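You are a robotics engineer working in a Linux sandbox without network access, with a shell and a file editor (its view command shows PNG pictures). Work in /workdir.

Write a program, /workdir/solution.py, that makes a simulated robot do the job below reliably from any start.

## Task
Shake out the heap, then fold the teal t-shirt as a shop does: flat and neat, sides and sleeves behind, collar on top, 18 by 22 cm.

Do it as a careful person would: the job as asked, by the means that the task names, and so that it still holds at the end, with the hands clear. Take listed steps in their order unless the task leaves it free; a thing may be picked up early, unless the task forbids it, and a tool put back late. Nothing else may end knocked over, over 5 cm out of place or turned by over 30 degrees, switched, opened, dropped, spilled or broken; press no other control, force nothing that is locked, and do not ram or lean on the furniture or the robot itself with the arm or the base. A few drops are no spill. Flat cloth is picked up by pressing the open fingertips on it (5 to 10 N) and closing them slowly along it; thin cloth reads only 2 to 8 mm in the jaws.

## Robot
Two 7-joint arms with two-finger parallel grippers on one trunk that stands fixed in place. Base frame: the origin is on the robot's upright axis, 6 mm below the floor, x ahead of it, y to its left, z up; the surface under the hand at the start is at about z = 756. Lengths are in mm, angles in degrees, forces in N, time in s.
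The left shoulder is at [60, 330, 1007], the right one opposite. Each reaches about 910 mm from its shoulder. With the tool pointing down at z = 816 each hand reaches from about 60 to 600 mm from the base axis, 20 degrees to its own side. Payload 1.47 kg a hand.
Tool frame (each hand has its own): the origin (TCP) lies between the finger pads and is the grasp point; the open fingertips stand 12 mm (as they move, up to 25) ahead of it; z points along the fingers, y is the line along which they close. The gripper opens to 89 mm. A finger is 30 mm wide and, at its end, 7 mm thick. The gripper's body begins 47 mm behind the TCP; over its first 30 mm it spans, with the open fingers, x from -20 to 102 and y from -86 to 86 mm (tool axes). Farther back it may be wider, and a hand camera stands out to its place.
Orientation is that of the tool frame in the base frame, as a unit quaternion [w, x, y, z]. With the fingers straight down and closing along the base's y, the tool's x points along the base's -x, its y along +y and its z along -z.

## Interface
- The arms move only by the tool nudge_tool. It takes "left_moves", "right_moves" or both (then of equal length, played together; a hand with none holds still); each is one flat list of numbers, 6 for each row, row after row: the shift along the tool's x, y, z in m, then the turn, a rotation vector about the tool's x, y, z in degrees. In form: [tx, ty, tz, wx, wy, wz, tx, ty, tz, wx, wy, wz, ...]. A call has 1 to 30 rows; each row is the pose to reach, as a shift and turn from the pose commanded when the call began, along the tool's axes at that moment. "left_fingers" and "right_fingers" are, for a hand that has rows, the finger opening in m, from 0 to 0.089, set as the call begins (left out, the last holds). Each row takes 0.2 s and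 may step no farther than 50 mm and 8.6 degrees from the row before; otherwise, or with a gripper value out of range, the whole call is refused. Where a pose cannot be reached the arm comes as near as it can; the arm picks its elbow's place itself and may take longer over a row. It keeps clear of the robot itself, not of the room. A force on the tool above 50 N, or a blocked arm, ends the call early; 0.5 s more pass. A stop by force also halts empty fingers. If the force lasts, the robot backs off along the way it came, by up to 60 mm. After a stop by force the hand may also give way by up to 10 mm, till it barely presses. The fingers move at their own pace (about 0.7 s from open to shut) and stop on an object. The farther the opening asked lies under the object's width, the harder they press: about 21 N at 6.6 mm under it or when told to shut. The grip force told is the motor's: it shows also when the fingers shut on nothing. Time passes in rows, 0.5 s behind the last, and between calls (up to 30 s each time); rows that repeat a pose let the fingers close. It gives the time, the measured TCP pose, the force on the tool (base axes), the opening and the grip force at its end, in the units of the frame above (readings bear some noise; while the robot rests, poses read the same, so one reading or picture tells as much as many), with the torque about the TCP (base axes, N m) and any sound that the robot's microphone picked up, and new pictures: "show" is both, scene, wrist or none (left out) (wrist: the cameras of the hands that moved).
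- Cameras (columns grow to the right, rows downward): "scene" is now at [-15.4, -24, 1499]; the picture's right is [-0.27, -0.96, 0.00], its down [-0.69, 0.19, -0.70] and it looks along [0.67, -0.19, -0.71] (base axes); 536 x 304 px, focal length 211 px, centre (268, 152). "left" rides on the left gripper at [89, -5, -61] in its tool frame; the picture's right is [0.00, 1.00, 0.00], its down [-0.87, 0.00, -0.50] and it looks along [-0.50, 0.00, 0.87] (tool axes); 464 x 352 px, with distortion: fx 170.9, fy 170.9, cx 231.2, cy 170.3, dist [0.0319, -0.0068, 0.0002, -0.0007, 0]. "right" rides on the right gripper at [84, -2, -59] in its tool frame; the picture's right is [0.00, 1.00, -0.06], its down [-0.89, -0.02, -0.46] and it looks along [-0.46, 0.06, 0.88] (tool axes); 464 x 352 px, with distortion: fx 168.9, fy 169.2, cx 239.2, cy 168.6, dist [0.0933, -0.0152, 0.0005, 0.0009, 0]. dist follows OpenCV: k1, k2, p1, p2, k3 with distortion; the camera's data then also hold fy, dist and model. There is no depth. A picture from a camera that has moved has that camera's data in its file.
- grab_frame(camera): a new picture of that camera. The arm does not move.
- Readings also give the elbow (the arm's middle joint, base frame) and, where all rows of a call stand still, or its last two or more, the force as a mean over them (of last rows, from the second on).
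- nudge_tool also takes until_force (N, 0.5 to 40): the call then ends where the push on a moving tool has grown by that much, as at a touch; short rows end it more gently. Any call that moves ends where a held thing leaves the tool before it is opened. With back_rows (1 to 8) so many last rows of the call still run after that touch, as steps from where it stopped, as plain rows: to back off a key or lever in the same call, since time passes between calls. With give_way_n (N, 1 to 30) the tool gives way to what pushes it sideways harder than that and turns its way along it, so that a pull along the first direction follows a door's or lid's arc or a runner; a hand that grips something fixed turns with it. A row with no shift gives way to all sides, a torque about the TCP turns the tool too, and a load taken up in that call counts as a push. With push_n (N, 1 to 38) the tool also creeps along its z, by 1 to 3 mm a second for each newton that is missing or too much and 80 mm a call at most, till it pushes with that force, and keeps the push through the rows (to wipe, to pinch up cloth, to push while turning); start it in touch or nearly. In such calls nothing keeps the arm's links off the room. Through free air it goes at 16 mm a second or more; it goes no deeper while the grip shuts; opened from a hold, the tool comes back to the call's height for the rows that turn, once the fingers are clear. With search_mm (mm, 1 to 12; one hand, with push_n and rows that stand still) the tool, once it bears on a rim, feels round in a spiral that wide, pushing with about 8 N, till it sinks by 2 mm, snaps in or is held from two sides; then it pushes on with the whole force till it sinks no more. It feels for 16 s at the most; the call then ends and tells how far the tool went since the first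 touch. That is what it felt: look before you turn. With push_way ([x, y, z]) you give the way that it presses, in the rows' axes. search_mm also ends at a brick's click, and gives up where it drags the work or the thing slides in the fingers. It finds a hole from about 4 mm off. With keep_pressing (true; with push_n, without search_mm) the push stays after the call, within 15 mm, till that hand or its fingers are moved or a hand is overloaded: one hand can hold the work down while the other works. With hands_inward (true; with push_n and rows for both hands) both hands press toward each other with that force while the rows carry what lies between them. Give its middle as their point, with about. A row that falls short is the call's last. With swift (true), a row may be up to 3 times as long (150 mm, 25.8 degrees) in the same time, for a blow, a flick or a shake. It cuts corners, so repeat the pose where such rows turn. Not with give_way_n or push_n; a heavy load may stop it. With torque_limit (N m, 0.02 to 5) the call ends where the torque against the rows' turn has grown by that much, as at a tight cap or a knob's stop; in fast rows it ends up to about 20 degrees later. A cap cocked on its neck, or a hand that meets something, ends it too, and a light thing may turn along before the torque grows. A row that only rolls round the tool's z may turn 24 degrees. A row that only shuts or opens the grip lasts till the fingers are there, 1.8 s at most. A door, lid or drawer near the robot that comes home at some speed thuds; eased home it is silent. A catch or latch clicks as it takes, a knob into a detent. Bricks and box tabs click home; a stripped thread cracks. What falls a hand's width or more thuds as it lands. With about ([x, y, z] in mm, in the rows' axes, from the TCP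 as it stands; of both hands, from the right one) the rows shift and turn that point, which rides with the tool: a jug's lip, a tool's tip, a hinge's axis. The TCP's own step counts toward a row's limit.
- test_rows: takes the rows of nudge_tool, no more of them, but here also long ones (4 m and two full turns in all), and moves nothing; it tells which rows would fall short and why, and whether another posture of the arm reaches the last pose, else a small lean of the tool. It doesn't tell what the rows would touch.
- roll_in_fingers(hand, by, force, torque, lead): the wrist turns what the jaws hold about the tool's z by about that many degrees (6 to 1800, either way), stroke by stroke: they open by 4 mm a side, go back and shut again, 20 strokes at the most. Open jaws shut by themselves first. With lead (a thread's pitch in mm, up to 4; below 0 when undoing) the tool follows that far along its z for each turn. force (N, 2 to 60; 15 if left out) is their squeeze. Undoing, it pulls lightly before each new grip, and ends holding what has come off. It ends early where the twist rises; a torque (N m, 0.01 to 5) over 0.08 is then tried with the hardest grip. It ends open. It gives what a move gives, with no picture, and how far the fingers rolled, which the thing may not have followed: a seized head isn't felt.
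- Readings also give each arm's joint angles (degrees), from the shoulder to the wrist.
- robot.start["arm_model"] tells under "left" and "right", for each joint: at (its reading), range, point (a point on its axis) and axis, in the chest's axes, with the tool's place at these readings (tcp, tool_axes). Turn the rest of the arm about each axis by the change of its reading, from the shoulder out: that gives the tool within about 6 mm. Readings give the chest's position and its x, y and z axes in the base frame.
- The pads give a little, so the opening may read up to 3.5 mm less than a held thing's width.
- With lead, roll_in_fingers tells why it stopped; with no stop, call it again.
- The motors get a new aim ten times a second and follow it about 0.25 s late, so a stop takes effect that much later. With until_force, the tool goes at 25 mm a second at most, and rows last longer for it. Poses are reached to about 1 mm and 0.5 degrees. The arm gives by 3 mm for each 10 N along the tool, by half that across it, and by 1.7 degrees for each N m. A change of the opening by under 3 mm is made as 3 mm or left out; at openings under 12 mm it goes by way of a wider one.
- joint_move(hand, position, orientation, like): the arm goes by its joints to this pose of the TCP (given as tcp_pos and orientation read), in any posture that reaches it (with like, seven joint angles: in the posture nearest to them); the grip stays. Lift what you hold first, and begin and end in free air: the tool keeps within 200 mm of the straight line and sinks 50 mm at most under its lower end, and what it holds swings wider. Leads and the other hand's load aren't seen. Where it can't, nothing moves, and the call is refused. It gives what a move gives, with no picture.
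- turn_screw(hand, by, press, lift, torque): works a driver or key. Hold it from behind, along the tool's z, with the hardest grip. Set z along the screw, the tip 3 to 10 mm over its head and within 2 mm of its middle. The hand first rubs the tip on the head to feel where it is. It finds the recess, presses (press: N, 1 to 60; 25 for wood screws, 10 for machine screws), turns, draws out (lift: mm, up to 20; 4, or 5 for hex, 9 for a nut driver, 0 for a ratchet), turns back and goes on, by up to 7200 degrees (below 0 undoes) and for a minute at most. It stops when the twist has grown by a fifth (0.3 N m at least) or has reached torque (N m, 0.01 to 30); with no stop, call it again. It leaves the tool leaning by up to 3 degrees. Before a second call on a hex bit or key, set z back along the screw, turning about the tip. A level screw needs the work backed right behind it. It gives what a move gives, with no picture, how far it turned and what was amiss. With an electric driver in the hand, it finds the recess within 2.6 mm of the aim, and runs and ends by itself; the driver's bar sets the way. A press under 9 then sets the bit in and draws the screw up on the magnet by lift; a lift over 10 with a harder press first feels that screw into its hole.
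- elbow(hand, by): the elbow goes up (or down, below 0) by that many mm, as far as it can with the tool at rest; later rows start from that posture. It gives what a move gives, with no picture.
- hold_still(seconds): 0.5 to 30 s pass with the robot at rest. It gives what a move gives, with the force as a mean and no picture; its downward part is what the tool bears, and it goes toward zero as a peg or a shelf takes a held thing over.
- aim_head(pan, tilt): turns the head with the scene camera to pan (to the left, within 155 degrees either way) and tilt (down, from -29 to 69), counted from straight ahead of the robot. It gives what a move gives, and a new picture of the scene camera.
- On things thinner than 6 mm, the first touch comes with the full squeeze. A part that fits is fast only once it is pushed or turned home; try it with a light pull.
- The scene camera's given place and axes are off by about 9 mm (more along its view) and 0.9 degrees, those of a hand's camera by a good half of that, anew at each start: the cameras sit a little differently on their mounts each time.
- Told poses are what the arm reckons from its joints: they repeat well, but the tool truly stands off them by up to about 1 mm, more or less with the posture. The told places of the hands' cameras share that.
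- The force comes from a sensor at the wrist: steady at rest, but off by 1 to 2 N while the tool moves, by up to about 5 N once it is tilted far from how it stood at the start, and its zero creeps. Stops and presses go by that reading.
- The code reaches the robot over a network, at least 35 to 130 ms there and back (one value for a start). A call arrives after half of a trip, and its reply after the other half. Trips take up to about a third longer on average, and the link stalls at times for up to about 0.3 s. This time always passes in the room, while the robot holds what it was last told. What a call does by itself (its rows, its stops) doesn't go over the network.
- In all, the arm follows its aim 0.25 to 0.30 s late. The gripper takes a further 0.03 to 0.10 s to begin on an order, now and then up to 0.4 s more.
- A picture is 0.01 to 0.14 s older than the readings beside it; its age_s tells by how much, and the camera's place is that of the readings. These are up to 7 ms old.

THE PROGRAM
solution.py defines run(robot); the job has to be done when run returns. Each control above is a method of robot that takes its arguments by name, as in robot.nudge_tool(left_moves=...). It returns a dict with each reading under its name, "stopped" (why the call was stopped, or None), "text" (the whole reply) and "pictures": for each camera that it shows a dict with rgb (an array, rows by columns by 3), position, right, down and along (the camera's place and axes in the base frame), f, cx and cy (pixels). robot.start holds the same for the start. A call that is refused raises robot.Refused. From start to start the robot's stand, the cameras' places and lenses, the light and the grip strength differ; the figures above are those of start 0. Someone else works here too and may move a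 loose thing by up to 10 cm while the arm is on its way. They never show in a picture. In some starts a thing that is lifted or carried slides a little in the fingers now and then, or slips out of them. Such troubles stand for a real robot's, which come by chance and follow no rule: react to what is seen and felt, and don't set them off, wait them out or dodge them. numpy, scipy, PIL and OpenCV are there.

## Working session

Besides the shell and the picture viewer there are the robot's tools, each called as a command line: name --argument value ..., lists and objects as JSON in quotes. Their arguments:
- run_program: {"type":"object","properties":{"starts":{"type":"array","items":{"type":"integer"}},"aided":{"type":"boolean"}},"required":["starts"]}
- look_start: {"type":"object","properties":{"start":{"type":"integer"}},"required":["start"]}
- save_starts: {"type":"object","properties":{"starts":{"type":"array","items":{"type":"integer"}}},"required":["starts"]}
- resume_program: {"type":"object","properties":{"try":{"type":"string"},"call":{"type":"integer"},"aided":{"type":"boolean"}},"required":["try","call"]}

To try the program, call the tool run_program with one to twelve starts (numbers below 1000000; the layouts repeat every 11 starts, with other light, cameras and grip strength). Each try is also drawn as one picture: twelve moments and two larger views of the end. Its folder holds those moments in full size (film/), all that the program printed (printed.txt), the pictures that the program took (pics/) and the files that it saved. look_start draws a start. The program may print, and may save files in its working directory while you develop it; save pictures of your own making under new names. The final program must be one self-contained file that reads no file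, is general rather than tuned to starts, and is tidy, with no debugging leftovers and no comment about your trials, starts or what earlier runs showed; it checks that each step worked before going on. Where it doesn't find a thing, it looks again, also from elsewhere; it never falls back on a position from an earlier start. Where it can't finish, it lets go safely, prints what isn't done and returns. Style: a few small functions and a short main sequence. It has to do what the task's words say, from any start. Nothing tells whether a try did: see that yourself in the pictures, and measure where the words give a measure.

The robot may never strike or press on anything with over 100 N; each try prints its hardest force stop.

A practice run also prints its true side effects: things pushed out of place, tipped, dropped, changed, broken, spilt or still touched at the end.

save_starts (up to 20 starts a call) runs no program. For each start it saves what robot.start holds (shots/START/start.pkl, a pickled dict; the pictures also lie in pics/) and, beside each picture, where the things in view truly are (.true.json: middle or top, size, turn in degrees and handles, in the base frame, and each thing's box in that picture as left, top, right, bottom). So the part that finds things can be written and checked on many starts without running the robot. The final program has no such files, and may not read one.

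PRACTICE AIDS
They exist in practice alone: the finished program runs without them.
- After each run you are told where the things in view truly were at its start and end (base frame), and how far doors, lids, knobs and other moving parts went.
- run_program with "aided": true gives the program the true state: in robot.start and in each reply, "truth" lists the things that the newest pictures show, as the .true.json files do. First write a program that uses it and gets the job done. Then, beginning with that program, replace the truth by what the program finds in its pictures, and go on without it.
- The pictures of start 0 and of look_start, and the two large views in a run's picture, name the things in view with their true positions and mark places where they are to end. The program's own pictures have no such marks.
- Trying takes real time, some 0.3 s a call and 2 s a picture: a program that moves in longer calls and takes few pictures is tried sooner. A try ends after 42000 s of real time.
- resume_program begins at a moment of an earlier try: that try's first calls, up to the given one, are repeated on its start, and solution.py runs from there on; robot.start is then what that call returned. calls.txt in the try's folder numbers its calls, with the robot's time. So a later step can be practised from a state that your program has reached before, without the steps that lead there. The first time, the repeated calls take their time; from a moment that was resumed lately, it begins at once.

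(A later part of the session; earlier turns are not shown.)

```bash
cd /workdir && cat src/2_vision.py src/3_shape.py
```

```text
# ---------------------------------------------------------------- pictures

CELL = 2.0
ORIGIN = np.array([120.0, -560.0])
GRID = ORIGIN + CELL * np.stack(np.mgrid[:470, :560], -1)


def at_height(xy, z):
    return np.concatenate([xy, np.full_like(xy[..., :1], z)], -1)


class View:
    """A picture with its camera; for a hand's camera also the fingers that hide a part of it."""

    def __init__(self, picture, hand=None, tcp=None, tool=None, width=OPEN):
        self.picture, self.hand, self.tcp, self.tool, self.width = picture, hand, tcp, tool, width

    def camera(self, mount):
        """The camera's place and axes, corrected by a shift and turn of its mount."""
        axes = np.column_stack([self.picture[k] for k in ("right", "down", "along")])
        turn = Rotation.from_rotvec(mount[3:], degrees=True).as_matrix()
        return self.picture["position"] + axes @ mount[:3], axes @ turn

    def sample(self, points, mount):
        """The colours at a grid of points, and which of them are in sight."""
        pic = self.picture
        eye, axes = self.camera(mount)
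        rays = (points - eye) @ axes
        x, y = (rays[..., k] / np.maximum(rays[..., 2], 1.0) for k in (0, 1))
        k1, k2, p1, p2, k3 = pic["dist"] if pic.get("dist") is not None else np.zeros(5)
        r2 = np.minimum(x * x + y * y, 3.0)
        gain = 1 + k1 * r2 + k2 * r2 ** 2 + k3 * r2 ** 3
        u = pic["cx"] + pic["f"] * (x * gain + 2 * p1 * x * y + p2 * (r2 + 2 * x * x))
        v = pic["cy"] + pic.get("fy", pic["f"]) * (y * gain + p1 * (r2 + 2 * y * y) + 2 * p2 * x * y)
        rows, columns = pic["rgb"].shape[:2]
        seen = (r2 < 3) & (u > 1) & (u < columns - 2) & (v > 1) & (v < rows - 2)
        if self.hand:
            start, way = (eye - self.tcp) @ self.tool, (points - eye) @ self.tool
            cross = start + way * (20 - start[2]) / np.maximum(way[..., 2:], 1.0)
            seen &= (cross[..., 0] > 24) | (np.abs(cross[..., 1]) < self.width / 2 - 10)
        rgb = cv2.remap(pic["rgb"].astype(np.float32), u.astype(np.float32), v.astype(np.float32), cv2.INTER_LINEAR)
        return rgb, seen

    def drift(self, xy, z, mount):
        """How a point of the table's picture moves for each mm and degree by which the mount is changed."""
        eye, axes = self.camera(mount)
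        ray, columns = (np.r_[xy, z] - eye) @ axes, []
        for change in np.eye(6):
            eye, axes = self.camera(mount + 0.1 * change)
            way = axes @ ray
            columns.append((eye[:2] + way[:2] * (z - eye[2]) / way[2] - xy) / 0.1)
        return np.column_stack(columns)


def tealness(rgb):
    cool = (rgb[..., 1] + rgb[..., 2]) / 2
    return (cool - rgb[..., 0]) / (cool + rgb[..., 0] + 20)


def bright_patches(rgb):
    """Where a picture is much brighter than the teal cloth in it, in every colour."""
    teal = tealness(rgb) > 0.15
    if not teal.any():
        return teal
    return (tealness(rgb) < 0.1) & (rgb > np.minimum(np.median(rgb[teal], axis=0) * [1.6, 1.05, 1.05], 215)).all(-1)


def biggest(mask):
    labels, count = ndimage.label(mask)
    return labels == 1 + np.argmax(np.bincount(labels.ravel())[1:]) if count else mask


class Table:
    """The free part of the table's top: a rectangle found as the stretch of one colour ahead of the robot."""

    def __init__(self, views):
        self.z = ROUGH_TABLE_Z
        colours, weights = 0.0, 1e-6
        for view in views:
            rgb, seen = view.sample(at_height(GRID, self.z), np.zeros(6))
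            seen &= ~ndimage.binary_dilation(tealness(rgb) > 0.12, iterations=6)
            logs = np.log(rgb + 10)
            logs -= np.median(logs[seen & (np.linalg.norm(GRID - [500, 0], axis=-1) < 220)], axis=0)
            colours, weights = colours + logs * seen[..., None], weights + seen[..., None]
        colours = colours / weights
        brightness = colours.mean(-1)
        strange = np.minimum(np.abs(brightness) / 0.8 + np.abs(colours[..., 0] - colours[..., 2]) / 0.3, 1.5)
        found = [self.edges(strange, angle) for angle in np.arange(-15.0, 15.1, 1.0)]
        _, self.angle, self.near, self.far, self.right, self.left = max(found)

    @staticmethod
    def edges(strange, angle):
        along, across = np.arange(130.0, 1050.0, CELL), np.arange(-540.0, 540.0, CELL)
        cells = (turned(np.stack(np.meshgrid(along, across, indexing="ij"), -1), angle) - ORIGIN) / CELL
        image = ndimage.map_coordinates(strange, np.moveaxis(cells, -1, 0), order=1, mode="nearest")
        ahead = ndimage.gaussian_filter1d(image[:, np.abs(across) < 230].mean(1), 2, order=1)
        beside = ndimage.gaussian_filter1d(image[np.abs(along - 560) < 220].mean(0), 2, order=1)
        steps = [(-ahead * (along < 450), along), (ahead * (along > 650), along),
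                 (-beside * (across < -150), across), (beside * (across > 150), across)]
        return (sum(step.max() for step, _ in steps), angle, *(at[np.argmax(step)] for step, at in steps))

    def margin(self, xy):
        """How far inside the free top these points lie."""
        along, across = np.moveaxis(turned(np.asarray(xy, float), -self.angle), -1, 0)
        return np.minimum.reduce([along - self.near, self.far - along, across - self.right, self.left - across])

    def spot(self, depth, aside=0.0):
        """The point this far in from the near edge, and this far to the left of the middle."""
        return turned(np.array([self.near + depth, (self.left + self.right) / 2 + aside]), self.angle)

    def ahead(self, depth, aside=0.0):
        """The point this far in from the near edge, and this far to the left of the robot's own middle."""
        return np.array([self.near / toward(self.angle)[0] + depth, aside])


def grain(rgb, coarsest):
    """The fine detail of a picture."""
    logs = np.log(rgb.mean(-1) + 10)
    return cv2.GaussianBlur(logs, (0, 0), 0.8) - cv2.GaussianBlur(logs, (0, 0), coarsest)


def grain_shifts(first, second, half=22, reach=12):
    """Matches patches of wood grain between two pictures of the table: place, shift and its weight."""
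    for i, j in itertools.product(range(40, GRID.shape[0] - 40, 30), range(40, GRID.shape[1] - 40, 30)):
        patch, area = (image[i - r:i + r, j - r:j + r] for image, r in ((first, half), (second, half + reach)))
        if np.isnan(patch).any() or np.isnan(area).any():
            continue
        score = cv2.matchTemplate(area, patch, cv2.TM_CCOEFF_NORMED)
        a, b = np.unravel_index(np.argmax(score), score.shape)
        if score[a, b] < 0.4 or min(a, b) == 0 or max(a, b) == 2 * reach:
            continue
        s = score[a - 1:a + 2, b - 1:b + 2].astype(float)
        twist = (s[0, 2] + s[2, 0] - s[0, 0] - s[2, 2]) / 4
        bend = np.array([[2 * s[1, 1] - s[0, 1] - s[2, 1], twist], [twist, 2 * s[1, 1] - s[1, 0] - s[1, 2]]])
        if np.linalg.eigvalsh(bend)[0] > 0.002:
            fine = np.linalg.solve(bend, [(s[2, 1] - s[0, 1]) / 2, (s[1, 2] - s[1, 0]) / 2])
            yield GRID[i, j], CELL * (np.array([a, b]) - reach + fine), np.linalg.cholesky(bend).T


def fit_mounts(views, table):
    """The corrections to both hand cameras under which their pictures of the table agree."""
    mounts, spread = np.zeros((2, 6)), np.tile([5, 5, 5, 0.5, 0.5, 0.5], 2)
    for _ in range(2):
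        grains, rows, wanted = [], [], []
        for view in views:
            rgb, seen = view.sample(at_height(GRID, table.z), mounts[HANDS.index(view.hand)])
            seen &= (table.margin(GRID) > 15) & ~ndimage.binary_dilation(tealness(rgb) > 0.05, iterations=15)
            grains.append(np.where(seen, grain(rgb, 5), np.nan).astype(np.float32))
        for a, b in itertools.combinations(range(len(views)), 2):
            for xy, shift, weight in grain_shifts(grains[a], grains[b]):
                row = np.zeros((2, 2, 6))
                for view, sign in ((views[a], 1), (views[b], -1)):
                    k = HANDS.index(view.hand)
                    row[:, k] += sign * view.drift(xy, table.z, mounts[k])
                rows += list(weight @ row.reshape(2, 12))
                wanted += list(weight @ shift)
        if len(rows) < 60:
            break
        rows, wanted, change = np.array(rows), np.array(wanted), np.zeros(12)
        for tolerance in (4, 2, 1, 0.5, 0.3, 0.2, 0.2):
            trust = 3 / np.hypot(1, (rows @ change - wanted) / tolerance)
            change = np.linalg.lstsq(np.vstack([rows * trust[:, None], np.diag(1 / spread)]),
                                     np.r_[wanted * trust, -mounts.ravel() / spread], rcond=None)[0]
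        mounts += change.reshape(2, 6)
        print("cal", len(rows), np.median(np.abs(wanted)).round(3), np.median(np.abs(rows @ change - wanted)).round(3), mounts.round(1).tolist())  # DEV
    return dict(zip(HANDS, mounts))


# ---------------------------------------------------------------- the shirt's outline
# Pattern coordinates in mm: along the shirt from its middle toward the collar, and across it.

HALF_OUTLINE = np.array([[201, 0], [204, 30], [214, 53], [204, 63], [168, 137], [95, 249], [15, 197],
                         [30, 157], [-218, 157], [-218, 0]], float)
SLEEVE_TIP, HEM_CORNER = HALF_OUTLINE[[5, 8]]
OUTLINE = np.vstack([HALF_OUTLINE, HALF_OUTLINE[-2:0:-1] * [1, -1]])


def resample(loop, count):
    loop = np.vstack([loop, loop[:1]])
    run = np.r_[0, np.cumsum(np.linalg.norm(np.diff(loop, axis=0), axis=1))]
    at = np.linspace(0, run[-1], count, endpoint=False)
    return np.column_stack([np.interp(at, run, loop[:, k]) for k in (0, 1)])


class Region:
    """A mask on a grid of CELL mm that tells how far points lie outside it (below 0: inside)."""

    def __init__(self, mask, origin=ORIGIN):
        self.mask, self.origin = mask, np.asarray(origin, float)
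        self.points = self.origin + CELL * np.argwhere(mask)
        out, inside = ndimage.distance_transform_edt(~mask), ndimage.distance_transform_edt(mask)
        self.field = CELL * np.where(mask, 0.5 - inside, out - 0.5)

    def outside(self, points):
        cells = np.moveaxis((np.asarray(points) - self.origin) / CELL, -1, 0)
        return ndimage.map_coordinates(self.field, cells.reshape(2, -1), order=1, mode="nearest").reshape(cells.shape[1:])

    def tip(self, near, way, radius=45.0):
        """The point near this one that sticks out farthest in this direction."""
        around = self.points[np.linalg.norm(self.points - near, axis=1) < radius]
        if not len(around):
            raise Failed("the cloth isn't where it was expected")
        return around[np.argsort(around @ way)[-5:]].mean(0)

    def reach(self, start, way, lane=30.0):
        """How far the cloth goes on from this point in this direction, as a mean over a lane."""
        along, across = turned(self.points - start, -bearing(way)).T
        share = np.clip(along / CELL + 0.5, 0, 1) * np.clip((lane / 2 - np.abs(across)) / CELL + 0.5, 0, 1)
        return share.sum() * CELL ** 2 / lane

    def corner(self, point, radius=45.0):
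        """The direction in which the cloth points at this spot of its rim, and how sharply (0: straight, 1: a spike)."""
        around = self.points[np.linalg.norm(self.points - point, axis=1) < radius]
        return unit(point - around.mean(0)), 1 - 2 * len(around) * CELL ** 2 / (np.pi * radius ** 2)

    def rim(self, count):
        loops, _ = cv2.findContours(self.mask.astype(np.uint8), cv2.RETR_EXTERNAL, cv2.CHAIN_APPROX_NONE)
        return resample(self.origin + CELL * max(loops, key=len)[:, 0, ::-1], count)


def pattern_region():
    mask = np.zeros((400, 400), np.uint8)
    cv2.fillPoly(mask, [np.round((OUTLINE[:, ::-1] + 399) / CELL * 16).astype(np.int32)], 1, shift=4)
    return Region(mask > 0, (-400, -400))


PATTERN = pattern_region()
PATTERN_RIM = resample(OUTLINE, 120)
NO_CREASE = 1000.0
CREASE_TAKES = 12.0


class Lie:
    """How the shirt lies: its middle, the collar's bearing, its size, and one crease in the pattern."""

    def __init__(self, x, y, axis, size=1.0, crease_at=NO_CREASE, crease_way=0.0):
        self.middle, self.axis, self.size = np.array([x, y]), axis, size
        self.crease_at, self.normal = crease_at, toward(crease_way)

    def beyond(self, points):
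        return points @ self.normal - self.crease_at

    def mirrored(self, points):
        return points - (2 * self.beyond(points) - CREASE_TAKES)[..., None] * self.normal

    def folded(self, points):
        return np.where(self.beyond(points)[..., None] > 0, self.mirrored(points), points)

    def on_table(self, points):
        return self.middle + self.size * turned(self.folded(np.asarray(points, float)), self.axis)

    def in_pattern(self, points):
        return turned(points - self.middle, -self.axis) / self.size

    def outside(self, points):
        layers = np.minimum(PATTERN.outside(points), PATTERN.outside(self.mirrored(points)))
        return np.maximum(layers, self.beyond(points))

    def misfit(self, cloth, rim):
        return np.r_[self.outside(self.in_pattern(rim)), np.maximum(cloth.outside(self.on_table(PATTERN_RIM)), 0)]

    def locate(self, cloth, point):
        """Where this point of the pattern lies, going by the edge beside it; None if it's covered or astray."""
        if abs(self.beyond(point)) < 25 or PATTERN.outside(self.mirrored(point)) < 12:
            return None
        beside = np.linalg.norm(PATTERN_RIM - point, axis=1) < 50
        edge = self.on_table(PATTERN_RIM[beside & (self.beyond(PATTERN_RIM) * np.sign(self.beyond(point)) > 25)])
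        fit = optimize.least_squares(lambda shift: np.r_[cloth.outside(edge + shift), 0.3 * shift], [1.0, 1.0])
        print("  locate", point, fit.x.round(), np.abs(fit.fun).mean().round(1))  # DEV
        if np.linalg.norm(fit.x) > 35 or np.abs(fit.fun).mean() > 7:
            return None
        return self.on_table(point) + fit.x


def near_sleeve(points):
    return (np.abs(points[:, 1]) > 135) & (points[:, 0] > -45)


def refined(cloth, guess, sleeves=1.0):
    """The lie near this guess that fits the cloth's outline best, with this weight on the sleeves."""
    rim = cloth.rim(120)
    weights = np.where(near_sleeve(np.vstack([Lie(*guess).in_pattern(rim), PATTERN_RIM])), sleeves, 1.0)
    bounds = np.array([[-np.inf] * 6, [np.inf] * 6])
    bounds[:, 3] = 0.9, 1.1
    fit = optimize.least_squares(lambda p: np.r_[weights * Lie(*p).misfit(cloth, rim), 300 * (p[3] - 1)], guess,
                                 bounds=bounds, loss="soft_l1", f_scale=3, max_nfev=20, x_scale=[5, 5, 1, 0.02, 5, 1])
    lie = Lie(*fit.x)
    lie.values, lie.error, lie.worst = fit.x, np.abs(fit.fun).sum() / len(rim), np.abs(fit.fun[:-1]).max()
    return lie


def fit_lie(cloth, creases):
    """The lie that fits the cloth's outline best, given some (place, way) that a crease may have."""
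    axes, centre, guesses = np.arange(0.0, 360.0, 10.0), cloth.points.mean(0), []
    spun = turned(cloth.rim(40)[None] - centre, -axes[:, None])
    grid = np.stack(np.mgrid[-400:400:16.0, -400:400:16.0], -1).reshape(-1, 2)
    for crease in creases:
        lie = Lie(0, 0, 0, 1, *crease)
        middle = grid[lie.outside(grid) < 0].mean(0)
        errors = np.minimum(np.abs(lie.outside(spun + middle)), 40).mean(1)
        guesses += [(errors[k], [*(centre - turned(middle, axes[k])), axes[k], 1.0, *crease])
                    for k in np.argsort(errors)[:4]]
    return min((refined(cloth, guess) for _, guess in sorted(guesses)[:20]), key=lambda lie: lie.error)


FLAT = [(NO_CREASE, 0.0)]
ONE_CREASE = [(at, way) for at in range(0, 200, 25) for way in range(0, 360, 10)]
```

```bash
cd /workdir && cat src/4_bench.py src/6_fold.py
```

```text
# ---------------------------------------------------------------- looking and gripping at the table

class Bench:
    """The arms at the table: measures the table and the cameras, then finds and grips the cloth."""

    def __init__(self, robot):
        self.arms = arms = Arms(robot)
        self.mounts = {camera: np.zeros(6) for camera in (*HANDS, None)}
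        views = [arms.as_view(hand, robot.start["pictures"][hand]) for hand in HANDS]
        arms.move({hand: place(hand, [450, 210 * SIDE[hand]], 956, -90 * SIDE[hand]) for hand in HANDS})
        views += [arms.view(hand) for hand in HANDS]
        arms.move(self.lookouts([500, 0], ROUGH_TABLE_Z + 388))
        views += [arms.view(hand) for hand in HANDS]
        self.table = Table(views)
        self.table.z = self.feel_height(self.cloth_in(views[-2:]))
        self.mounts.update(fit_mounts(views, self.table))
        arms.call("aim_head", pan=0, tilt=50)

    @staticmethod
    def lookouts(xy, z):
        return {hand: place(hand, [xy[0] - 20, xy[1] + 150 * SIDE[hand]], z, 0, (22, 0)) for hand in HANDS}

    def feel_height(self, cloth):
        spots = {hand: self.table.spot(200, 220 * SIDE[hand]) for hand in HANDS}
        hand = max(HANDS, key=lambda h: cloth.outside(spots[h]) if cloth else 0)
        self.arms.move({hand: place(hand, spots[hand], ROUGH_TABLE_Z + 26)})
        self.arms.move({hand: place(hand, spots[hand], ROUGH_TABLE_Z - 49)}, step=45, until_force=3)
        if not self.arms.state["stopped"]:
            raise Failed("the table wasn't felt")
        return self.arms.position(hand)[2] - tip_depth(OPEN)

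    def cloth_in(self, views, height=4.0):
        """The part of the table that all these views show as cloth, or None."""
        cloth, teal, white, known = (np.full(GRID.shape[:2], value) for value in (True, False, False, False))
        top = self.table.margin(GRID)
        for view in views:
            rgb, seen = view.sample(at_height(GRID, self.table.z + height), self.mounts[view.hand])
            surely = seen & (tealness(rgb) > 0.14) & (top > -40)
            fringe = ndimage.binary_dilation(surely, iterations=2) & (tealness(rgb) > 0.04)
            printed = bright_patches(rgb) & seen & (top > 0) & ndimage.binary_closing(surely | ~seen, iterations=25)
            cloth &= ndimage.binary_fill_holes(ndimage.binary_closing(fringe | printed, iterations=2)) | ~seen
            teal, white, known = teal | surely, white | printed, known | seen
        mask = biggest(ndimage.binary_opening(cloth & known, iterations=1))
        if (mask & teal).sum() * CELL ** 2 < 1500:
            return None
        region = Region(mask)
        region.views = list(views)
        region.whole = known[ndimage.binary_dilation(mask, iterations=3)].all()
        region.print_area = (white & (region.field < -6)).sum() * CELL ** 2
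        return region

    def way_up(self):
        """Stations that take the hands up from the table, and then each to its own side."""
        height = {hand: max(self.table.z + 146, self.arms.position(hand)[2]) for hand in HANDS}
        lifted = apart({hand: self.arms.raised(hand, height[hand] - self.arms.position(hand)[2]) for hand in HANDS})
        return lifted, {hand: place(hand, [x, SIDE[hand] * max(SIDE[hand] * y, 200)], z, heading)
                        for hand, (x, y, z, heading, _, _) in lifted.items()}

    def look_down(self, xy, height=388.0):
        """Lifts the empty hands to either side of this point, and gives their views."""
        arms = self.arms
        with suppress(Failed):
            arms.move(*self.way_up(), self.lookouts(xy, self.table.z + height), fingers=dict.fromkeys(HANDS, OPEN))
        views = [arms.view(hand) for hand in HANDS]
        for hand in filter(arms.tangled, HANDS):
            arms.untangle(hand)
        return views

    def survey(self, about=None):
        """Finds the cloth from above, looking from further places till it is wholly seen."""
        views, table = [], self.table
        for xy in (table.ahead(270) if about is None else about, table.spot(400, -120), table.spot(400, 120),
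                   table.spot(170, 120), table.spot(170, -120)):
            views += self.look_down(xy)
            cloth = self.cloth_in(views)
            if cloth and cloth.whole:
                break
        keep(self, None, views)  # DEV
        if not cloth:
            raise Failed("the shirt isn't to be seen on the table")
        return cloth

    def thickness(self, cloth):
        """How high the cloth stands, going by the heights at which views from far and near agree."""
        views = cloth.views + self.look_down(self.table.ahead(290), 220)
        keep(self, "near", views[-2:])  # DEV
        (x0, y0), (x1, y1) = cloth.points.min(0) - 15, cloth.points.max(0) + 15
        grid, heights, agreement = np.stack(np.mgrid[x0:x1:1.25, y0:y1:1.25], -1), np.arange(0, 90, 1.5), []
        for height in heights:
            details = []
            for view in views:
                rgb, seen = view.sample(at_height(grid, self.table.z + height), self.mounts[view.hand])
                detail = grain(rgb, 3)
                details.append(seen * detail / np.sqrt(cv2.GaussianBlur(detail ** 2, (0, 0), 4) + 1e-6))
            agreement.append(cv2.GaussianBlur(sum(a * b for a, b in itertools.combinations(details, 2)), (0, 0), 7))
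        return np.percentile(heights[np.argmax(agreement, 0)][cloth.outside(grid) < -8], 98.7)

    def touching(self, hand, xy, heading, width):
        """The pose in which both opened fingertips just about touch cloth on the table, at this heading or near it."""
        choices = itertools.product(range(-75, 76, 15), range(-45, 46, 5))
        for turn, lean in sorted(choices, key=lambda choice: 2 * abs(choice[0]) + abs(choice[1])):
            pose = place(hand, xy, self.table.z, heading + turn, lean * toward(heading + turn))
            if abs(pose[4:] @ toward(pose[3] + 90)) < 3 and abs(pose[3] - azimuth(hand, xy)) < 160:
                break
        pose[2] = self.table.z + tip_depth(width, np.linalg.norm(pose[4:])) + 3
        return pose

    def pinch(self, hand, pose, width, outward, *first, least=1.5):
        """Sets the open fingertips down and shuts them while they press; bites deeper if they catch too little."""
        arms = self.arms
        stations = [*first, {hand: place(hand, pose, pose[2] + 130, pose[3])}]
        for deeper in (0, 8, 18):
            bite = pose - np.r_[deeper * outward, 0, 0, 0, 0]
            arms.move(*stations, {hand: place(hand, bite, bite[2] + 35, bite[3], bite[4:])}, {hand: bite}, fingers={hand: width})
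            say(self, "over")  # DEV
            arms.grip({hand: 0}, push_n=6)
            say(self, "pinched")  # DEV
            if arms.holds(hand) and (arms.width(hand) > least or deeper > 10):
                return
            print("MISSED")  # DEV
            with suppress(Failed):
                arms.move({hand: arms.raised(hand, 35)})
            arms.grip({hand: width})
            stations = []
        raise Failed(f"the {hand} hand caught no cloth")

    def pinch_two(self, grips, width, targets=(), gap=40.0, least=1.5):
        """Pinches the rim at two (point, way out); the hand that is in the other's way goes first and leans aside."""
        plans = []
        for order in itertools.permutations(range(2)):
            options = [[self.touching(hand, grips[k][0], heading, width) for heading in jaw_headings(hand, *grips[k])]
                       for hand, k in zip(HANDS, order)]
            for pair in itertools.product(*options):
                poses = dict(zip(HANDS, pair))
                cost = awkwardness(poses)
                if len(targets):
                    cost += awkwardness(apart({hand: place(hand, targets[k], poses[hand][2], poses[hand][3])
                                               for hand, k in zip(HANDS, order)}, gap=gap), gap)
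                for first in HANDS:
                    aside = apart(poses, free=[first], gap=gap)
                    plans.append((cost + awkwardness(aside, gap), first, order, poses, aside[first]))
        _, first, order, poses, aside = min(plans, key=lambda plan: plan[0])
        print("plan", round(_), first, order, aside.round())  # DEV
        second, which = OTHER[first], dict(zip(HANDS, order))
        self.pinch(first, poses[first], width, grips[which[first]][1], {second: parked(second)}, least=least)
        aside[:3] = self.arms.position(first)
        aside[2] = max(aside[2], self.table.z + lowest(aside, 0) + 3)
        self.pinch(second, poses[second], width, grips[which[second]][1], {first: aside}, least=least)
        return which

    def let_go(self, *hands, width=40.0):
        """Opens the hands and draws them back along their fingers."""
        arms = self.arms
        arms.grip(dict.fromkeys(hands, width))
        arms.move({hand: arms.pose(hand) - np.r_[arms.tool(hand).apply([0, 0, 45]), 0, 0, 0] for hand in hands})


def awkwardness(poses, gap=-np.inf):
    """A cost for two poses: leaning hands, twisted wrists, long reaches, and arms nearer each other than the gap."""
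    cost = 10 * max(0, gap - clearance(poses))
    for hand, pose in poses.items():
        twist = abs(pose[3] - azimuth(hand, pose))
        reach = np.linalg.norm(pose[:2] - SHOULDER[hand][:2])
        cost += np.linalg.norm(pose[4:]) + twist / 20 + 10 * max(0, twist - 160) + reach / 20
    return cost


def jaw_headings(hand, xy, closing):
    """The headings within the wrist's range at which the fingers close along this direction, the easiest first."""
    out = azimuth(hand, xy)
    turns = sorted(wrap(bearing(closing) + np.array([90, -90]) - out), key=abs)
    return [out + turn for turn in turns if abs(turn) < 155]


# ---------------------------------------------------------------- folding

WIDTH, LENGTH = 180.0, 220.0
STRIP = 171.0
STATIONS = np.array([-190.0, -100.0, 0.0, 90.0, 155.0])
LAST_BEGINNING = 1100.0


def fold_over(bench, grips, targets, jaws, rest, arc, gap, rolls=(0, 0), least=1.5):
    """Pinches two points and carries them in an arc to their targets; gives a function for poses farther on."""
    arms, z = bench.arms, bench.table.z
    which = bench.pinch_two(grips, jaws, targets, gap, least)
    start = {hand: arms.pose(hand) for hand in HANDS}

    def station(part, onward=0.0, height=rest):
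        poses = {}
        for hand, k in which.items():
            way = targets[k] + grips[k][0] - 2 * start[hand][:2]
            xy = start[hand][:2] + part * way + onward * unit(way)
            poses[hand] = place(hand, xy, z + 36, start[hand][3], -rolls[k] * part * unit(way))
            rise = part * height + 2 * arc * part * (1 - part) * np.linalg.norm(way)
            poses[hand][2] = z + lowest(poses[hand], 35) + 3 + rise
        return apart(poses, gap=gap)

    arms.move(*map(station, (0.06, 0.2, 0.38, 0.58, 0.78, 0.93, 1.0)), step=90)
    say(bench, "folded")  # DEV
    arms.check_hold(*HANDS)
    return lambda onward, height: station(1.0, onward, height)


def edge(lie, cloth, side):
    """How far one edge lies from the shirt's middle line, at each of the stations along it."""
    return np.array([cloth.reach(lie.middle + at * toward(lie.axis), side * toward(lie.axis + 90)) for at in STATIONS])


def fold_side(bench, lie, cloth, side, creases):
    """Folds one side and its sleeve onto the back, with the crease this far from the middle at hem and sleeve."""
    axes = np.array([toward(lie.axis), side * toward(lie.axis + 90)])
    out = axes[1]
    grips, targets = [], []
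    for corner, sticks_out, inset, allowance, crease in ((HEM_CORNER, (-1, 1), (18, -12), (0, 20), creases[0]),
                                                         (SLEEVE_TIP, (0.2, 1), (-3, -14), (4, 35), creases[1])):
        expected = lie.middle + lie.size * corner @ axes
        tip = cloth.tip(expected, unit(sticks_out @ axes))
        grips.append((tip + inset @ axes, out))
        spot = (tip + expected) / 2 + inset @ axes
        targets.append(spot + 2 * (crease - (spot - lie.middle) @ out) * out + allowance @ axes)
        print("  tip off %.0f %.0f aim %.0f" % (*(axes @ (tip - expected)), crease))  # DEV
    fold_over(bench, grips, targets, jaws=36, rest=14, arc=0.7, gap=60, rolls=(0, 25))
    bench.let_go(*HANDS, width=35)


def fold_sides(bench, lie, cloth):
    """Folds both sides onto the back; gives the strip that results."""
    fold_side(bench, lie, cloth, 1, (STRIP / 2, STRIP / 2))
    cloth = bench.survey(lie.middle)
    lie = refined(cloth, [*lie.middle, lie.axis, lie.size, STRIP / 2, 90], sleeves=0)
    first = edge(lie, cloth, 1)
    print("EDGE1 %.1f" % lie.error, first.round())  # DEV
    if lie.error > 5 or np.abs(first - STRIP / 2).max() > 22:
        raise Failed("the first side isn't folded straight")
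    second = np.clip(STRIP - first, STRIP / 2 - 10, STRIP / 2 + 10)
    fold_side(bench, lie, cloth, -1, (second[:2].mean(), second[2:].mean()))
    cloth = bench.survey(lie.middle)
    widths = edge(lie, cloth, 1) + edge(lie, cloth, -1)
    print("EDGE2", edge(lie, cloth, -1).round(), "W", widths.round())  # DEV
    if np.abs(widths - STRIP).max() > 24:
        raise Failed("the second side isn't folded straight")
    return lie, cloth


def fold_in_half(bench, lie, cloth):
    """Turns the collar's end of the strip over onto the hem's end, and strokes the collar flat in letting go."""
    left, right = edge(lie, cloth, 1), edge(lie, cloth, -1)
    slope, offset = np.polyfit(STATIONS, (left - right) / 2, 1)
    middle = lie.middle + offset * toward(lie.axis + 90)
    along = toward(lie.axis + np.degrees(slope))
    hem = middle - cloth.reach(middle, -along, 140) * along
    collar = middle + cloth.reach(middle, along, 120) * along
    grips, targets = [], []
    for out in (turned(along, 90), turned(along, -90)):
        aside = max(cloth.reach(collar - 38 * along, out, 16) - 18, 65) * out
        below = 94 - cloth.reach(collar - 70 * along + aside - 3 * out, along, 16)
        grips.append((collar + aside - below * along, along))
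        targets.append(hem + aside + (below + 8) * along)
    print("half", hem.round(), np.round([g[0] for g in grips]).tolist(), np.round(targets).tolist())  # DEV
    onward = fold_over(bench, grips, targets, jaws=44, rest=23, arc=0.6, gap=18, least=2.6)
    bench.arms.grip(dict.fromkeys(HANDS, 45))
    bench.arms.move(onward(92, 7), onward(102, 50), step=30)
    return hem + LENGTH / 2 * along, along


def inspect(bench, middle, along):
    """Measures the folded shirt; gives the measures in words, and the worst of them as a share of what is neat."""
    cloth = bench.survey(middle)
    if cloth.print_area < 5000:
        raise Failed("the shirt's front isn't on top")
    if bench.table.margin(cloth.points).min() < 0:
        raise Failed("the folded shirt hangs over the table's edge")
    _, sides, angle = cv2.minAreaRect(cloth.points.astype(np.float32))
    length, width = sides if abs(wrap(angle - bearing(along), 180)) < 45 else sides[::-1]
    filled = len(cloth.points) * CELL ** 2 / (length * width)
    height = bench.thickness(cloth)
    fault = max(abs(length - LENGTH) / 14, abs(width - WIDTH) / 14, (0.93 - filled) / 0.05, (height - 30) / 14)
    print("END %.0f x %.0f fill %.2f print %.0f h %.0f fault %.2f" % (length, width, filled, cloth.print_area, height, fault))  # DEV
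    return f"{width:.0f} by {length:.0f} mm, {height:.0f} mm high, filling {filled:.0%} of that rectangle", fault


def fold_till_neat(bench):
    """Spreads and folds the shirt, beginning anew after a failed step or an untidy result."""
    allowed = 1.0
    for _ in range(10):
        try:
            lie, cloth = spread(bench)
            lie, strip = fold_sides(bench, lie, cloth)
            middle, along = fold_in_half(bench, lie, strip)
            measures, fault = inspect(bench, middle, along)
            print("Folded to", measures)
            if fault <= allowed:
                return
            allowed += 0.35
        except Failed as trouble:
            print("A step failed:", trouble)
            put_down(bench)
        if bench.arms.state["clock"] > LAST_BEGINNING:
            break
    raise Failed("no attempt came out neat")


def run(robot):
    try:
        bench = Bench(robot)
    except Failed as trouble:
        print("Not done: the shirt is neither shaken out nor folded;", trouble)
        return
    try:
        fold_till_neat(bench)
    except Failed as trouble:
        print("Not done: the shirt isn't folded flat and to size;", trouble)
    with suppress(Failed):
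        bench.arms.move(*bench.way_up(), {hand: parked(hand) for hand in HANDS})
```

```bash
cd /workdir && cat src/5_spread.py; cat dev/x1.py
```

```text
# ---------------------------------------------------------------- shaking out and spreading

MIRROR = np.array([1.0, -1.0])
DIAGONAL = np.linalg.norm(SLEEVE_TIP - HEM_CORNER * MIRROR)
SHOULDER_GRIPS = np.array([[130, 174], [141, 157], [153, 138], [171, 100]], float)
PRINT_SHOWS = 180.0


def best_corner(cloth, merit):
    """The spot of the cloth's rim that has most merit, sharp corners counting extra."""
    rim = cloth.rim(200)
    return rim[np.argmax(merit(rim) + 80 * np.array([cloth.corner(point)[1] for point in rim]))]


def pinch_corner(bench, hand, rough, merit, meanwhile=None):
    """Looks closely from above a corner that is roughly known, and pinches its very tip."""
    arms, z = bench.arms, bench.table.z
    heading = azimuth(hand, rough)
    arms.move(meanwhile or {}, {hand: place(hand, rough - 50 * toward(heading), z + 206, heading)}, fingers={hand: OPEN})
    view = arms.view(hand)
    keep(bench, "close", [view])  # DEV
    cloth = bench.cloth_in([view], 6)
    if not cloth or cloth.outside(rough) > 50:
        raise Failed("the corner isn't where it was seen")
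    tip = best_corner(cloth, lambda rim: merit(rim) - 5 * np.maximum(np.linalg.norm(rim - rough, axis=1) - 45, 0))
    way, _ = cloth.corner(tip)
    spot = tip - 15 * way
    if bench.table.margin(spot) < 25:
        raise Failed("the corner is too near the table's edge")
    bench.pinch(hand, bench.touching(hand, spot, jaw_headings(hand, spot, turned(way, 90))[0], 50), 50, way)


def pick_up(bench, cloth):
    """Takes the cloth by a sharp corner that is easy to reach; tells with which hand."""
    centre = cloth.points.mean(0)

    def merit(rim):
        reach = np.min([np.linalg.norm(rim - SHOULDER[hand][:2], axis=1) for hand in HANDS], axis=0)
        return (0.2 * np.linalg.norm(rim - centre, axis=1) - np.maximum(reach - 680, 0)
                - 3 * np.maximum(60 - bench.table.margin(rim), 0))

    rough = best_corner(cloth, merit)
    hand = "left" if rough[1] > 0 else "right"
    pinch_corner(bench, hand, rough, merit, {OTHER[hand]: parked(OTHER[hand])})
    return hand


def shake_and_lay(bench, hand):
    """Lets the cloth hang from one hand, shakes it, and draws it out lengthwise across the table."""
    arms, table, side, other = bench.arms, bench.table, SIDE[hand], OTHER[hand]
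    top = place(hand, table.spot(305, -55 * side), table.z + 620)
    top = leaned_out(hand, top, 65 - np.linalg.norm(top[4:]))
    arms.move({h: arms.raised(h, max(0, table.z + 176 - arms.position(h)[2])) for h in HANDS}, {other: parked(other), hand: top})
    low = top - [0, 0, 125, 0, 0, 0]
    arms.move(*[{hand: pose} for pose in (low, top, top, low, top, top)], step=130)
    arms.check_hold(hand)
    arms.move({hand: place(hand, table.spot(303, -204 * side), table.z + 537)},
              {hand: place(hand, table.spot(250, 300 * side), table.z + 26, -side * 60)}, step=90)
    say(bench, "laid")  # DEV
    arms.check_hold(hand)


def find_tail(bench, hand):
    """The end of the laid cloth that lies farthest from the hand which holds it, and the merit that chose it."""
    held = bench.arms.position(hand)[:2]
    view = bench.arms.view("scene")
    keep(bench, "laid", [view])  # DEV
    cloth = bench.cloth_in([view], 8)
    if not cloth:
        raise Failed("the laid cloth isn't to be seen")

    def merit(rim):
        return np.linalg.norm(rim - held, axis=1)

    return best_corner(cloth, merit), merit


def between_hands(bench, span, headings):
    """Gives a function for poses in which both hands hold an edge of this length across the table."""
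    def station(depth, height):
        poses = {}
        for hand in HANDS:
            poses[hand] = place(hand, bench.table.ahead(depth, SIDE[hand] * span / 2), bench.table.z + height, headings[hand])
            poses[hand][2] = max(poses[hand][2], bench.table.z + lowest(poses[hand], 40) + 8)
        return apart(poses)
    return station


def hang_between(bench, drop, slack=90.0):
    """Lifts the cloth with both hands and draws it taut between them."""
    arms = bench.arms
    line = (arms.position("left") - arms.position("right"))[:2]
    turn = wrap(90 - bearing(line))
    headings = {hand: np.clip(arms.pose(hand)[3] + turn, -120 - 15 * SIDE[hand], 120 - 15 * SIDE[hand]) for hand in HANDS}
    span = np.linalg.norm(line)
    arms.move(apart({hand: arms.raised(hand, 150) for hand in HANDS}),
              between_hands(bench, span - 25, headings)(290, drop + 36))
    arms.move(between_hands(bench, span + slack, headings)(290, drop + 36), step=45, until_force=2.5)
    arms.check_hold(*HANDS)
    span = np.linalg.norm(arms.position("left") - arms.position("right"))
    say(bench, "taut %d" % span)  # DEV
    return span, between_hands(bench, span - 8, headings)


def lay_down(bench, station, drop, start, end):
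    """Sweeps the hanging cloth down onto the table, from one distance to its near edge to another."""
    bench.arms.move(station(start, drop + 21), station(end - np.sign(end - start) * 30, 46), station(end, 0), step=90)
    say(bench, "down")  # DEV
    bench.arms.check_hold(*HANDS)


def lay_diagonal(bench, station):
    """Lays the shirt down doubled along its diagonal, and once more the other way if its print shows."""
    lay_down(bench, station, 330, 470, 110)
    view = bench.arms.view("scene")
    keep(bench, "diag", [view])  # DEV
    cloth = bench.cloth_in([view], 8)
    print("diag print", cloth and cloth.print_area)  # DEV
    if cloth and cloth.print_area > PRINT_SHOWS:
        bench.arms.move(station(90, 276), station(50, 351), step=90)
        lay_down(bench, station, 330, 50, 410)
    bench.let_go(*HANDS)


def shake_out(bench, cloth):
    """Passes the cloth from hand to hand by its lowest corner till its diagonal is held; lays it down so."""
    arms, hand = bench.arms, pick_up(bench, cloth)
    for turn in range(5):
        shake_and_lay(bench, hand)
        tail, merit = find_tail(bench, hand)
        if merit(tail[None])[0] < 0.75 * DIAGONAL:
            bench.let_go(hand)
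            arms.move({hand: arms.raised(hand, 110)})
            pinch_corner(bench, OTHER[hand], tail, merit, {hand: parked(hand)})
        else:
            pinch_corner(bench, OTHER[hand], tail, merit)
            span, station = hang_between(bench, 330)
            if span > 0.905 * DIAGONAL or turn >= 3:
                return lay_diagonal(bench, station)
            bench.let_go(hand)
        hand = OTHER[hand]
    raise Failed("the shirt doesn't hang open")


def free_shoulders(lie, cloth):
    """The points of the pattern at which both shoulders can be gripped, with their spots; None if one is covered."""
    found = []
    for mirror in (1, MIRROR):
        spots = ((point, lie.locate(cloth, point)) for point in SHOULDER_GRIPS * mirror)
        found.append(next(((point, spot) for point, spot in spots if spot is not None), None))
    return found if all(found) else None


def spread_by_shoulders(bench, lie, shoulders):
    """Lifts the shirt by its shoulders, shakes it, and draws it out on the table collar first."""
    points, spots = map(np.array, zip(*shoulders))
    ways = [unit(lie.on_table(point + [0.85, 0.53 * np.sign(point[1])]) - lie.on_table(point)) for point in points]
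    bench.pinch_two(list(zip(spots, ways)), 40)
    drop = points[:, 0].mean() - HEM_CORNER[0]
    _, station = hang_between(bench, drop, slack=30)
    low, high = station(290, drop + 6), station(290, drop + 106)
    bench.arms.move(high, high, low, high, high, low, high, high, step=130)
    if ways[0][0] + ways[1][0] < 0:
        lay_down(bench, station, drop, 540, 490 - drop)
    else:
        lay_down(bench, station, drop, 20, 65 + drop)
    bench.let_go(*HANDS)


def body_is_flat(lie, cloth, tolerance):
    """Whether the outline is that of the pattern, sleeves aside, and in the pattern's proportions."""
    def slenderness(points):
        return np.sum(np.abs(points[:, 1]) < 120) / max(1, np.sum(np.abs(points[:, 0] + 110) < 45))

    print("  slender", round(slenderness(lie.in_pattern(cloth.points)) / slenderness(PATTERN.points), 3))  # DEV
    return (lie.error < 3.5 and lie.worst < 16
            and abs(slenderness(lie.in_pattern(cloth.points)) / slenderness(PATTERN.points) - 1) < tolerance)


def sleeve_fault(lie, cloth):
    return cloth.outside(lie.on_table(PATTERN_RIM[near_sleeve(PATTERN_RIM)])).max()


def spread(bench):
    """Brings the shirt to lie flat on its face, and tells how it lies."""
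    tries_by_shoulders = 0
    for _ in range(8):
        cloth = bench.survey()
        flat = refined(cloth, fit_lie(cloth, FLAT).values, sleeves=0)
        face_down = cloth.print_area < PRINT_SHOWS
        lie = flat if flat.error < 6 else fit_lie(cloth, ONE_CREASE)
        print("fit", *["%.1f %.1f size %.3f axis %.0f crease %.0f %.0f |" % (l.error, l.worst, l.size, l.axis, l.crease_at, bearing(l.normal)) for l in (flat, lie)], "print", cloth.print_area, "sleeve", round(sleeve_fault(flat, cloth)))  # DEV
        leeway = 1.8 if tries_by_shoulders == 2 else 1.0
        if face_down and body_is_flat(flat, cloth, 0.03 * leeway) and sleeve_fault(flat, cloth) < 22 * leeway:
            return flat, cloth
        shoulders = face_down and tries_by_shoulders < 2 and lie.error < 10 and free_shoulders(lie, cloth)
        if shoulders:
            spread_by_shoulders(bench, lie, shoulders)
            tries_by_shoulders += 1
        else:
            shake_out(bench, cloth)
            tries_by_shoulders = 0
    raise Failed("the shirt could not be spread flat")


def put_down(bench):
    """Lowers whatever still hangs from the hands onto the middle of the table, and lets go."""
    arms, table = bench.arms, bench.table
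    held = {hand: arms.pose(hand) for hand in HANDS if arms.holds(hand)}
    if any(pose[2] > table.z + 90 for pose in held.values()):
        shift = table.ahead(290) - np.mean([pose[:2] for pose in held.values()], axis=0)
        over = {hand: place(hand, pose[:2] + shift, pose[2], pose[3]) for hand, pose in held.items()}
        with suppress(Failed):
            arms.move({hand: parked(hand) for hand in HANDS if hand not in held}, over,
                      {hand: place(hand, pose, table.z + 80, pose[3]) for hand, pose in over.items()})
    with suppress(Failed):
        bench.let_go(*HANDS)
def experiment(bench):
    arms, z = bench.arms, bench.table.z
    start = {h: arms.pose(h) for h in HANDS}; mid = (start["left"] + start["right"])[:2] / 2
    way = turned(unit((start["left"] - start["right"])[:2]), -90) * np.sign(mid[0] - 500)
    def onward(by, height, shift=0):
        poses = {h: place(h, start[h][:2] + by * way + shift * (mid - start["right"][:2]), z + 36, start[h][3]) for h in HANDS}
        for p in poses.values(): p[2] = z + lowest(p, 35) + 3 + height
        return apart(poses, gap=18)
    tell(bench, "held")
    arms.grip(dict.fromkeys(HANDS, 45))
    tell(bench, "open")
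    arms.move(onward(15, 30), onward(60, 22), onward(95, 10), onward(105, 60), step=30)
    tell(bench, "wiped")
    arms.move(onward(10, 60, 1), onward(10, 30, 1), step=45)
    arms.move(onward(60, 22, 1), onward(95, 10, 1), onward(105, 60, 1), step=30)
    tell(bench, "stroked")
    cloth = bench.survey(mid - 60 * way)
    keep(bench, "near", bench.look_down(cloth.points.mean(0) + [30, 0], 240))
```

```bash
cd /workdir && cat dev/near.py dev/t_h.py dev/hooks.py; python dev/near.py 3 '01[678]_start*/k*_near.pkl'; python dev/t_h.py '01[678]_start*/k*_half.pkl'
```

```text
"""usage: near.py COLS globs -> raw close views, cropped round the cloth"""
import sys; sys.path.insert(0,'/workdir/dev')
from v import *
T=[]
for f in files(sys.argv[2:]):
    b=load(f); c=np.array(b.truth['centre'][:2]) if b.truth else b.cloth_in(b.views).points.mean(0); s=0.85
    X,Y=np.meshgrid(np.arange(c[0]+140,c[0]-140,-s),np.arange(c[1]+130,c[1]-130,-s),indexing='ij')
    for v in (b.views[:1] if c[0]>500 else load(re.sub(r"k(\d+)_near",lambda m:"k%02d_half"%(int(m[1])-1),f)).views[:1]):
        rgb,seen=v.sample(at_height(np.stack([X,Y],-1),b.table.z+22),b.mounts[v.hand])
        m=np.median(rgb[tealness(rgb)>0.15],axis=0); im=np.clip(128+(rgb/m.mean()*110-110)*1.5,0,255).astype(np.uint8)[...,::-1].copy()
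        cv2.putText(im,f.split('runs/')[1][:12]+(' h%d'%(b.truth['top_z']-b.table.z) if b.truth else ''),(3,14),0,0.5,(0,255,255)); T.append(im)
mont(T,int(sys.argv[1]),'/workdir/dev/m.png')
import sys; sys.path.insert(0,'/workdir/dev')
from v import *
def relief(self,views,cloth):
        (x0, y0), (x1, y1) = cloth.points.min(0) - 15, cloth.points.max(0) + 15
        grid, heights, agreement = np.stack(np.mgrid[x0:x1:1.25, y0:y1:1.25], -1), np.arange(0, 90, 1.5), []
        for height in heights:
            details = []
            for view in views:
                rgb, seen = view.sample(at_height(grid, self.table.z + height), self.mounts[view.hand])
                detail = grain(rgb, 3)
                details.append(seen * detail / np.sqrt(cv2.GaussianBlur(detail ** 2, (0, 0), 4) + 1e-6))
            agreement.append(cv2.GaussianBlur(sum(a * b for a, b in itertools.combinations(details, 2)), (0, 0), 7))
        return heights[np.argmax(agreement, 0)], cloth.outside(grid) < -8, grid
T=[]
for f in files(sys.argv[1:]):
    b=load(f); n=load(re.sub(r'k(\d+)_half',lambda m:'k%02d_near'%(int(m[1])+1),f)); r=b.cloth_in(b.views)
    H,m,g=relief(b,b.views+n.views,r)
    im=cv2.applyColorMap(np.clip((H*m)[::-1,::-1]*255/60,0,255).astype(np.uint8),cv2.COLORMAP_JET); cv2.putText(im,label(f)[:7],(3,12),0,0.4,(255,255,255)); T.append(im)
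    print(label(f)[:7],b.truth and round(b.truth['top_z']-b.table.z),np.percentile(H[m],[50,90,95,97,99]).round())
mont(T,7,'/workdir/dev/m.png')


import pickle, sys, time
_LOG = open("log.txt", "w", buffering=1); _T0 = time.time(); _N = [0]
def print(*a):
    _LOG.write(" ".join(str(x) for x in a) + "\n")
def say(bench, tag):
    a = bench.arms; s = a.state
    print(f"{tag:9s} t {s['clock']} r {time.time()-_T0:.0f}", *[f"| {h[0]} {a.pose(h).round().astype(int).tolist()} w {s[h+'_width']} F {s[h+'_wrist_force']}" for h in HANDS])
def keep(bench, tag, views):
    _N[0] += 1
    if tag is None:
        fr = sys._getframe(2)
        tag = {"spread": "survey", "inspect": "half", "experiment": "half"}.get(fr.f_code.co_name) or ("side2" if "second" in fr.f_locals else "side1")
    s = {k: v for k, v in bench.arms.state.items() if k != "pictures"}
    print(f"KEEP {_N[0]:02d}_{tag} t {s['clock']}", [(t["lies_open"], t["top_z"]) for t in s.get("truth") or [] if "lies_open" in t])
    pickle.dump(dict(views=[v.__dict__ for v in views], mounts=bench.mounts, table=bench.table.__dict__, state=s), open(f"k{_N[0]:02d}_{tag}.pkl", "wb"))
def note_call(a):
    for h in HANDS:
        if a.state[h + "_elbow"][2] < 900: print("ELBOW", a.state["clock"], h, a.state[h + "_elbow"])
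    if a.state.get("stopped") and "as much as was asked" not in a.state["stopped"]:
        print("STOPPED", a.state["clock"], a.state["stopped"])
    for line in a.state["text"].split("\n"):
        if line and ":" not in line[:24] and "joints allow" not in line and "as much as was asked" not in line:
            print("   >>", a.state["clock"], line[:220])
def note_path(a, paths):
    n = max(map(len, paths.values()))
    c = [clearance({h: paths[h][i] if h in paths else a.pose(h) for h in HANDS}) for i in range(n)]
    if min(c) < 10:
        i = int(np.argmin(c)); print("TIGHT", a.state["clock"], round(min(c)), i, n, [(paths[h][i] if h in paths else a.pose(h)).round().tolist() for h in HANDS])
def note_end(a, paths, options):
    for h in paths:
        e = a.pose(h) - paths[h][-1]
        if "until_force" not in options and (np.linalg.norm(e[:3]) > 9 or np.linalg.norm(e[3:]) > 4):
            print("SHORT", a.state["clock"], h, e.round(), paths[h][-1].round(), a.state[h + "_joint angles"])
016 s28 43 [28. 33. 36. 38. 39.]
017 s33 39 [28. 33. 34. 36. 38.]
018 s26 41 [28. 36. 39. 40. 60.]
```

View /workdir/dev/m.png

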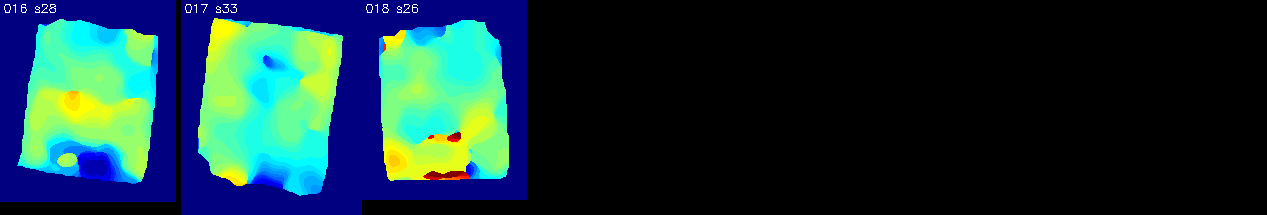

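```bash
cd /workdir && python dev/near.py 3 '01[678]_start*/k*_near.pkl'; ls runs/016_start28 runs/016_start28/film runs/016_start28/pics
```

```text
runs/016_start28:
calls.txt
film
film.png
k01_half.pkl
k02_near.pkl
log.txt
pics
printed.txt
solution.py

runs/016_start28/film:
00_135s.png
01_135s.png
02_137s.png
03_137s.png
04_139s.png
05_139s.png
06_142s.png
07_142s.png
08_145s.png
09_145s.png
10_151s.png
11_151s.png

runs/016_start28/pics:
098_scene.json
098_scene.png
100_scene.json
100_scene.png
102_scene.json
102_scene.png
105_scene.json
105_scene.png
107_left.json
107_left.png
108_right.json
108_right.png
110_left.json
110_left.png
111_right.json
111_right.png
```

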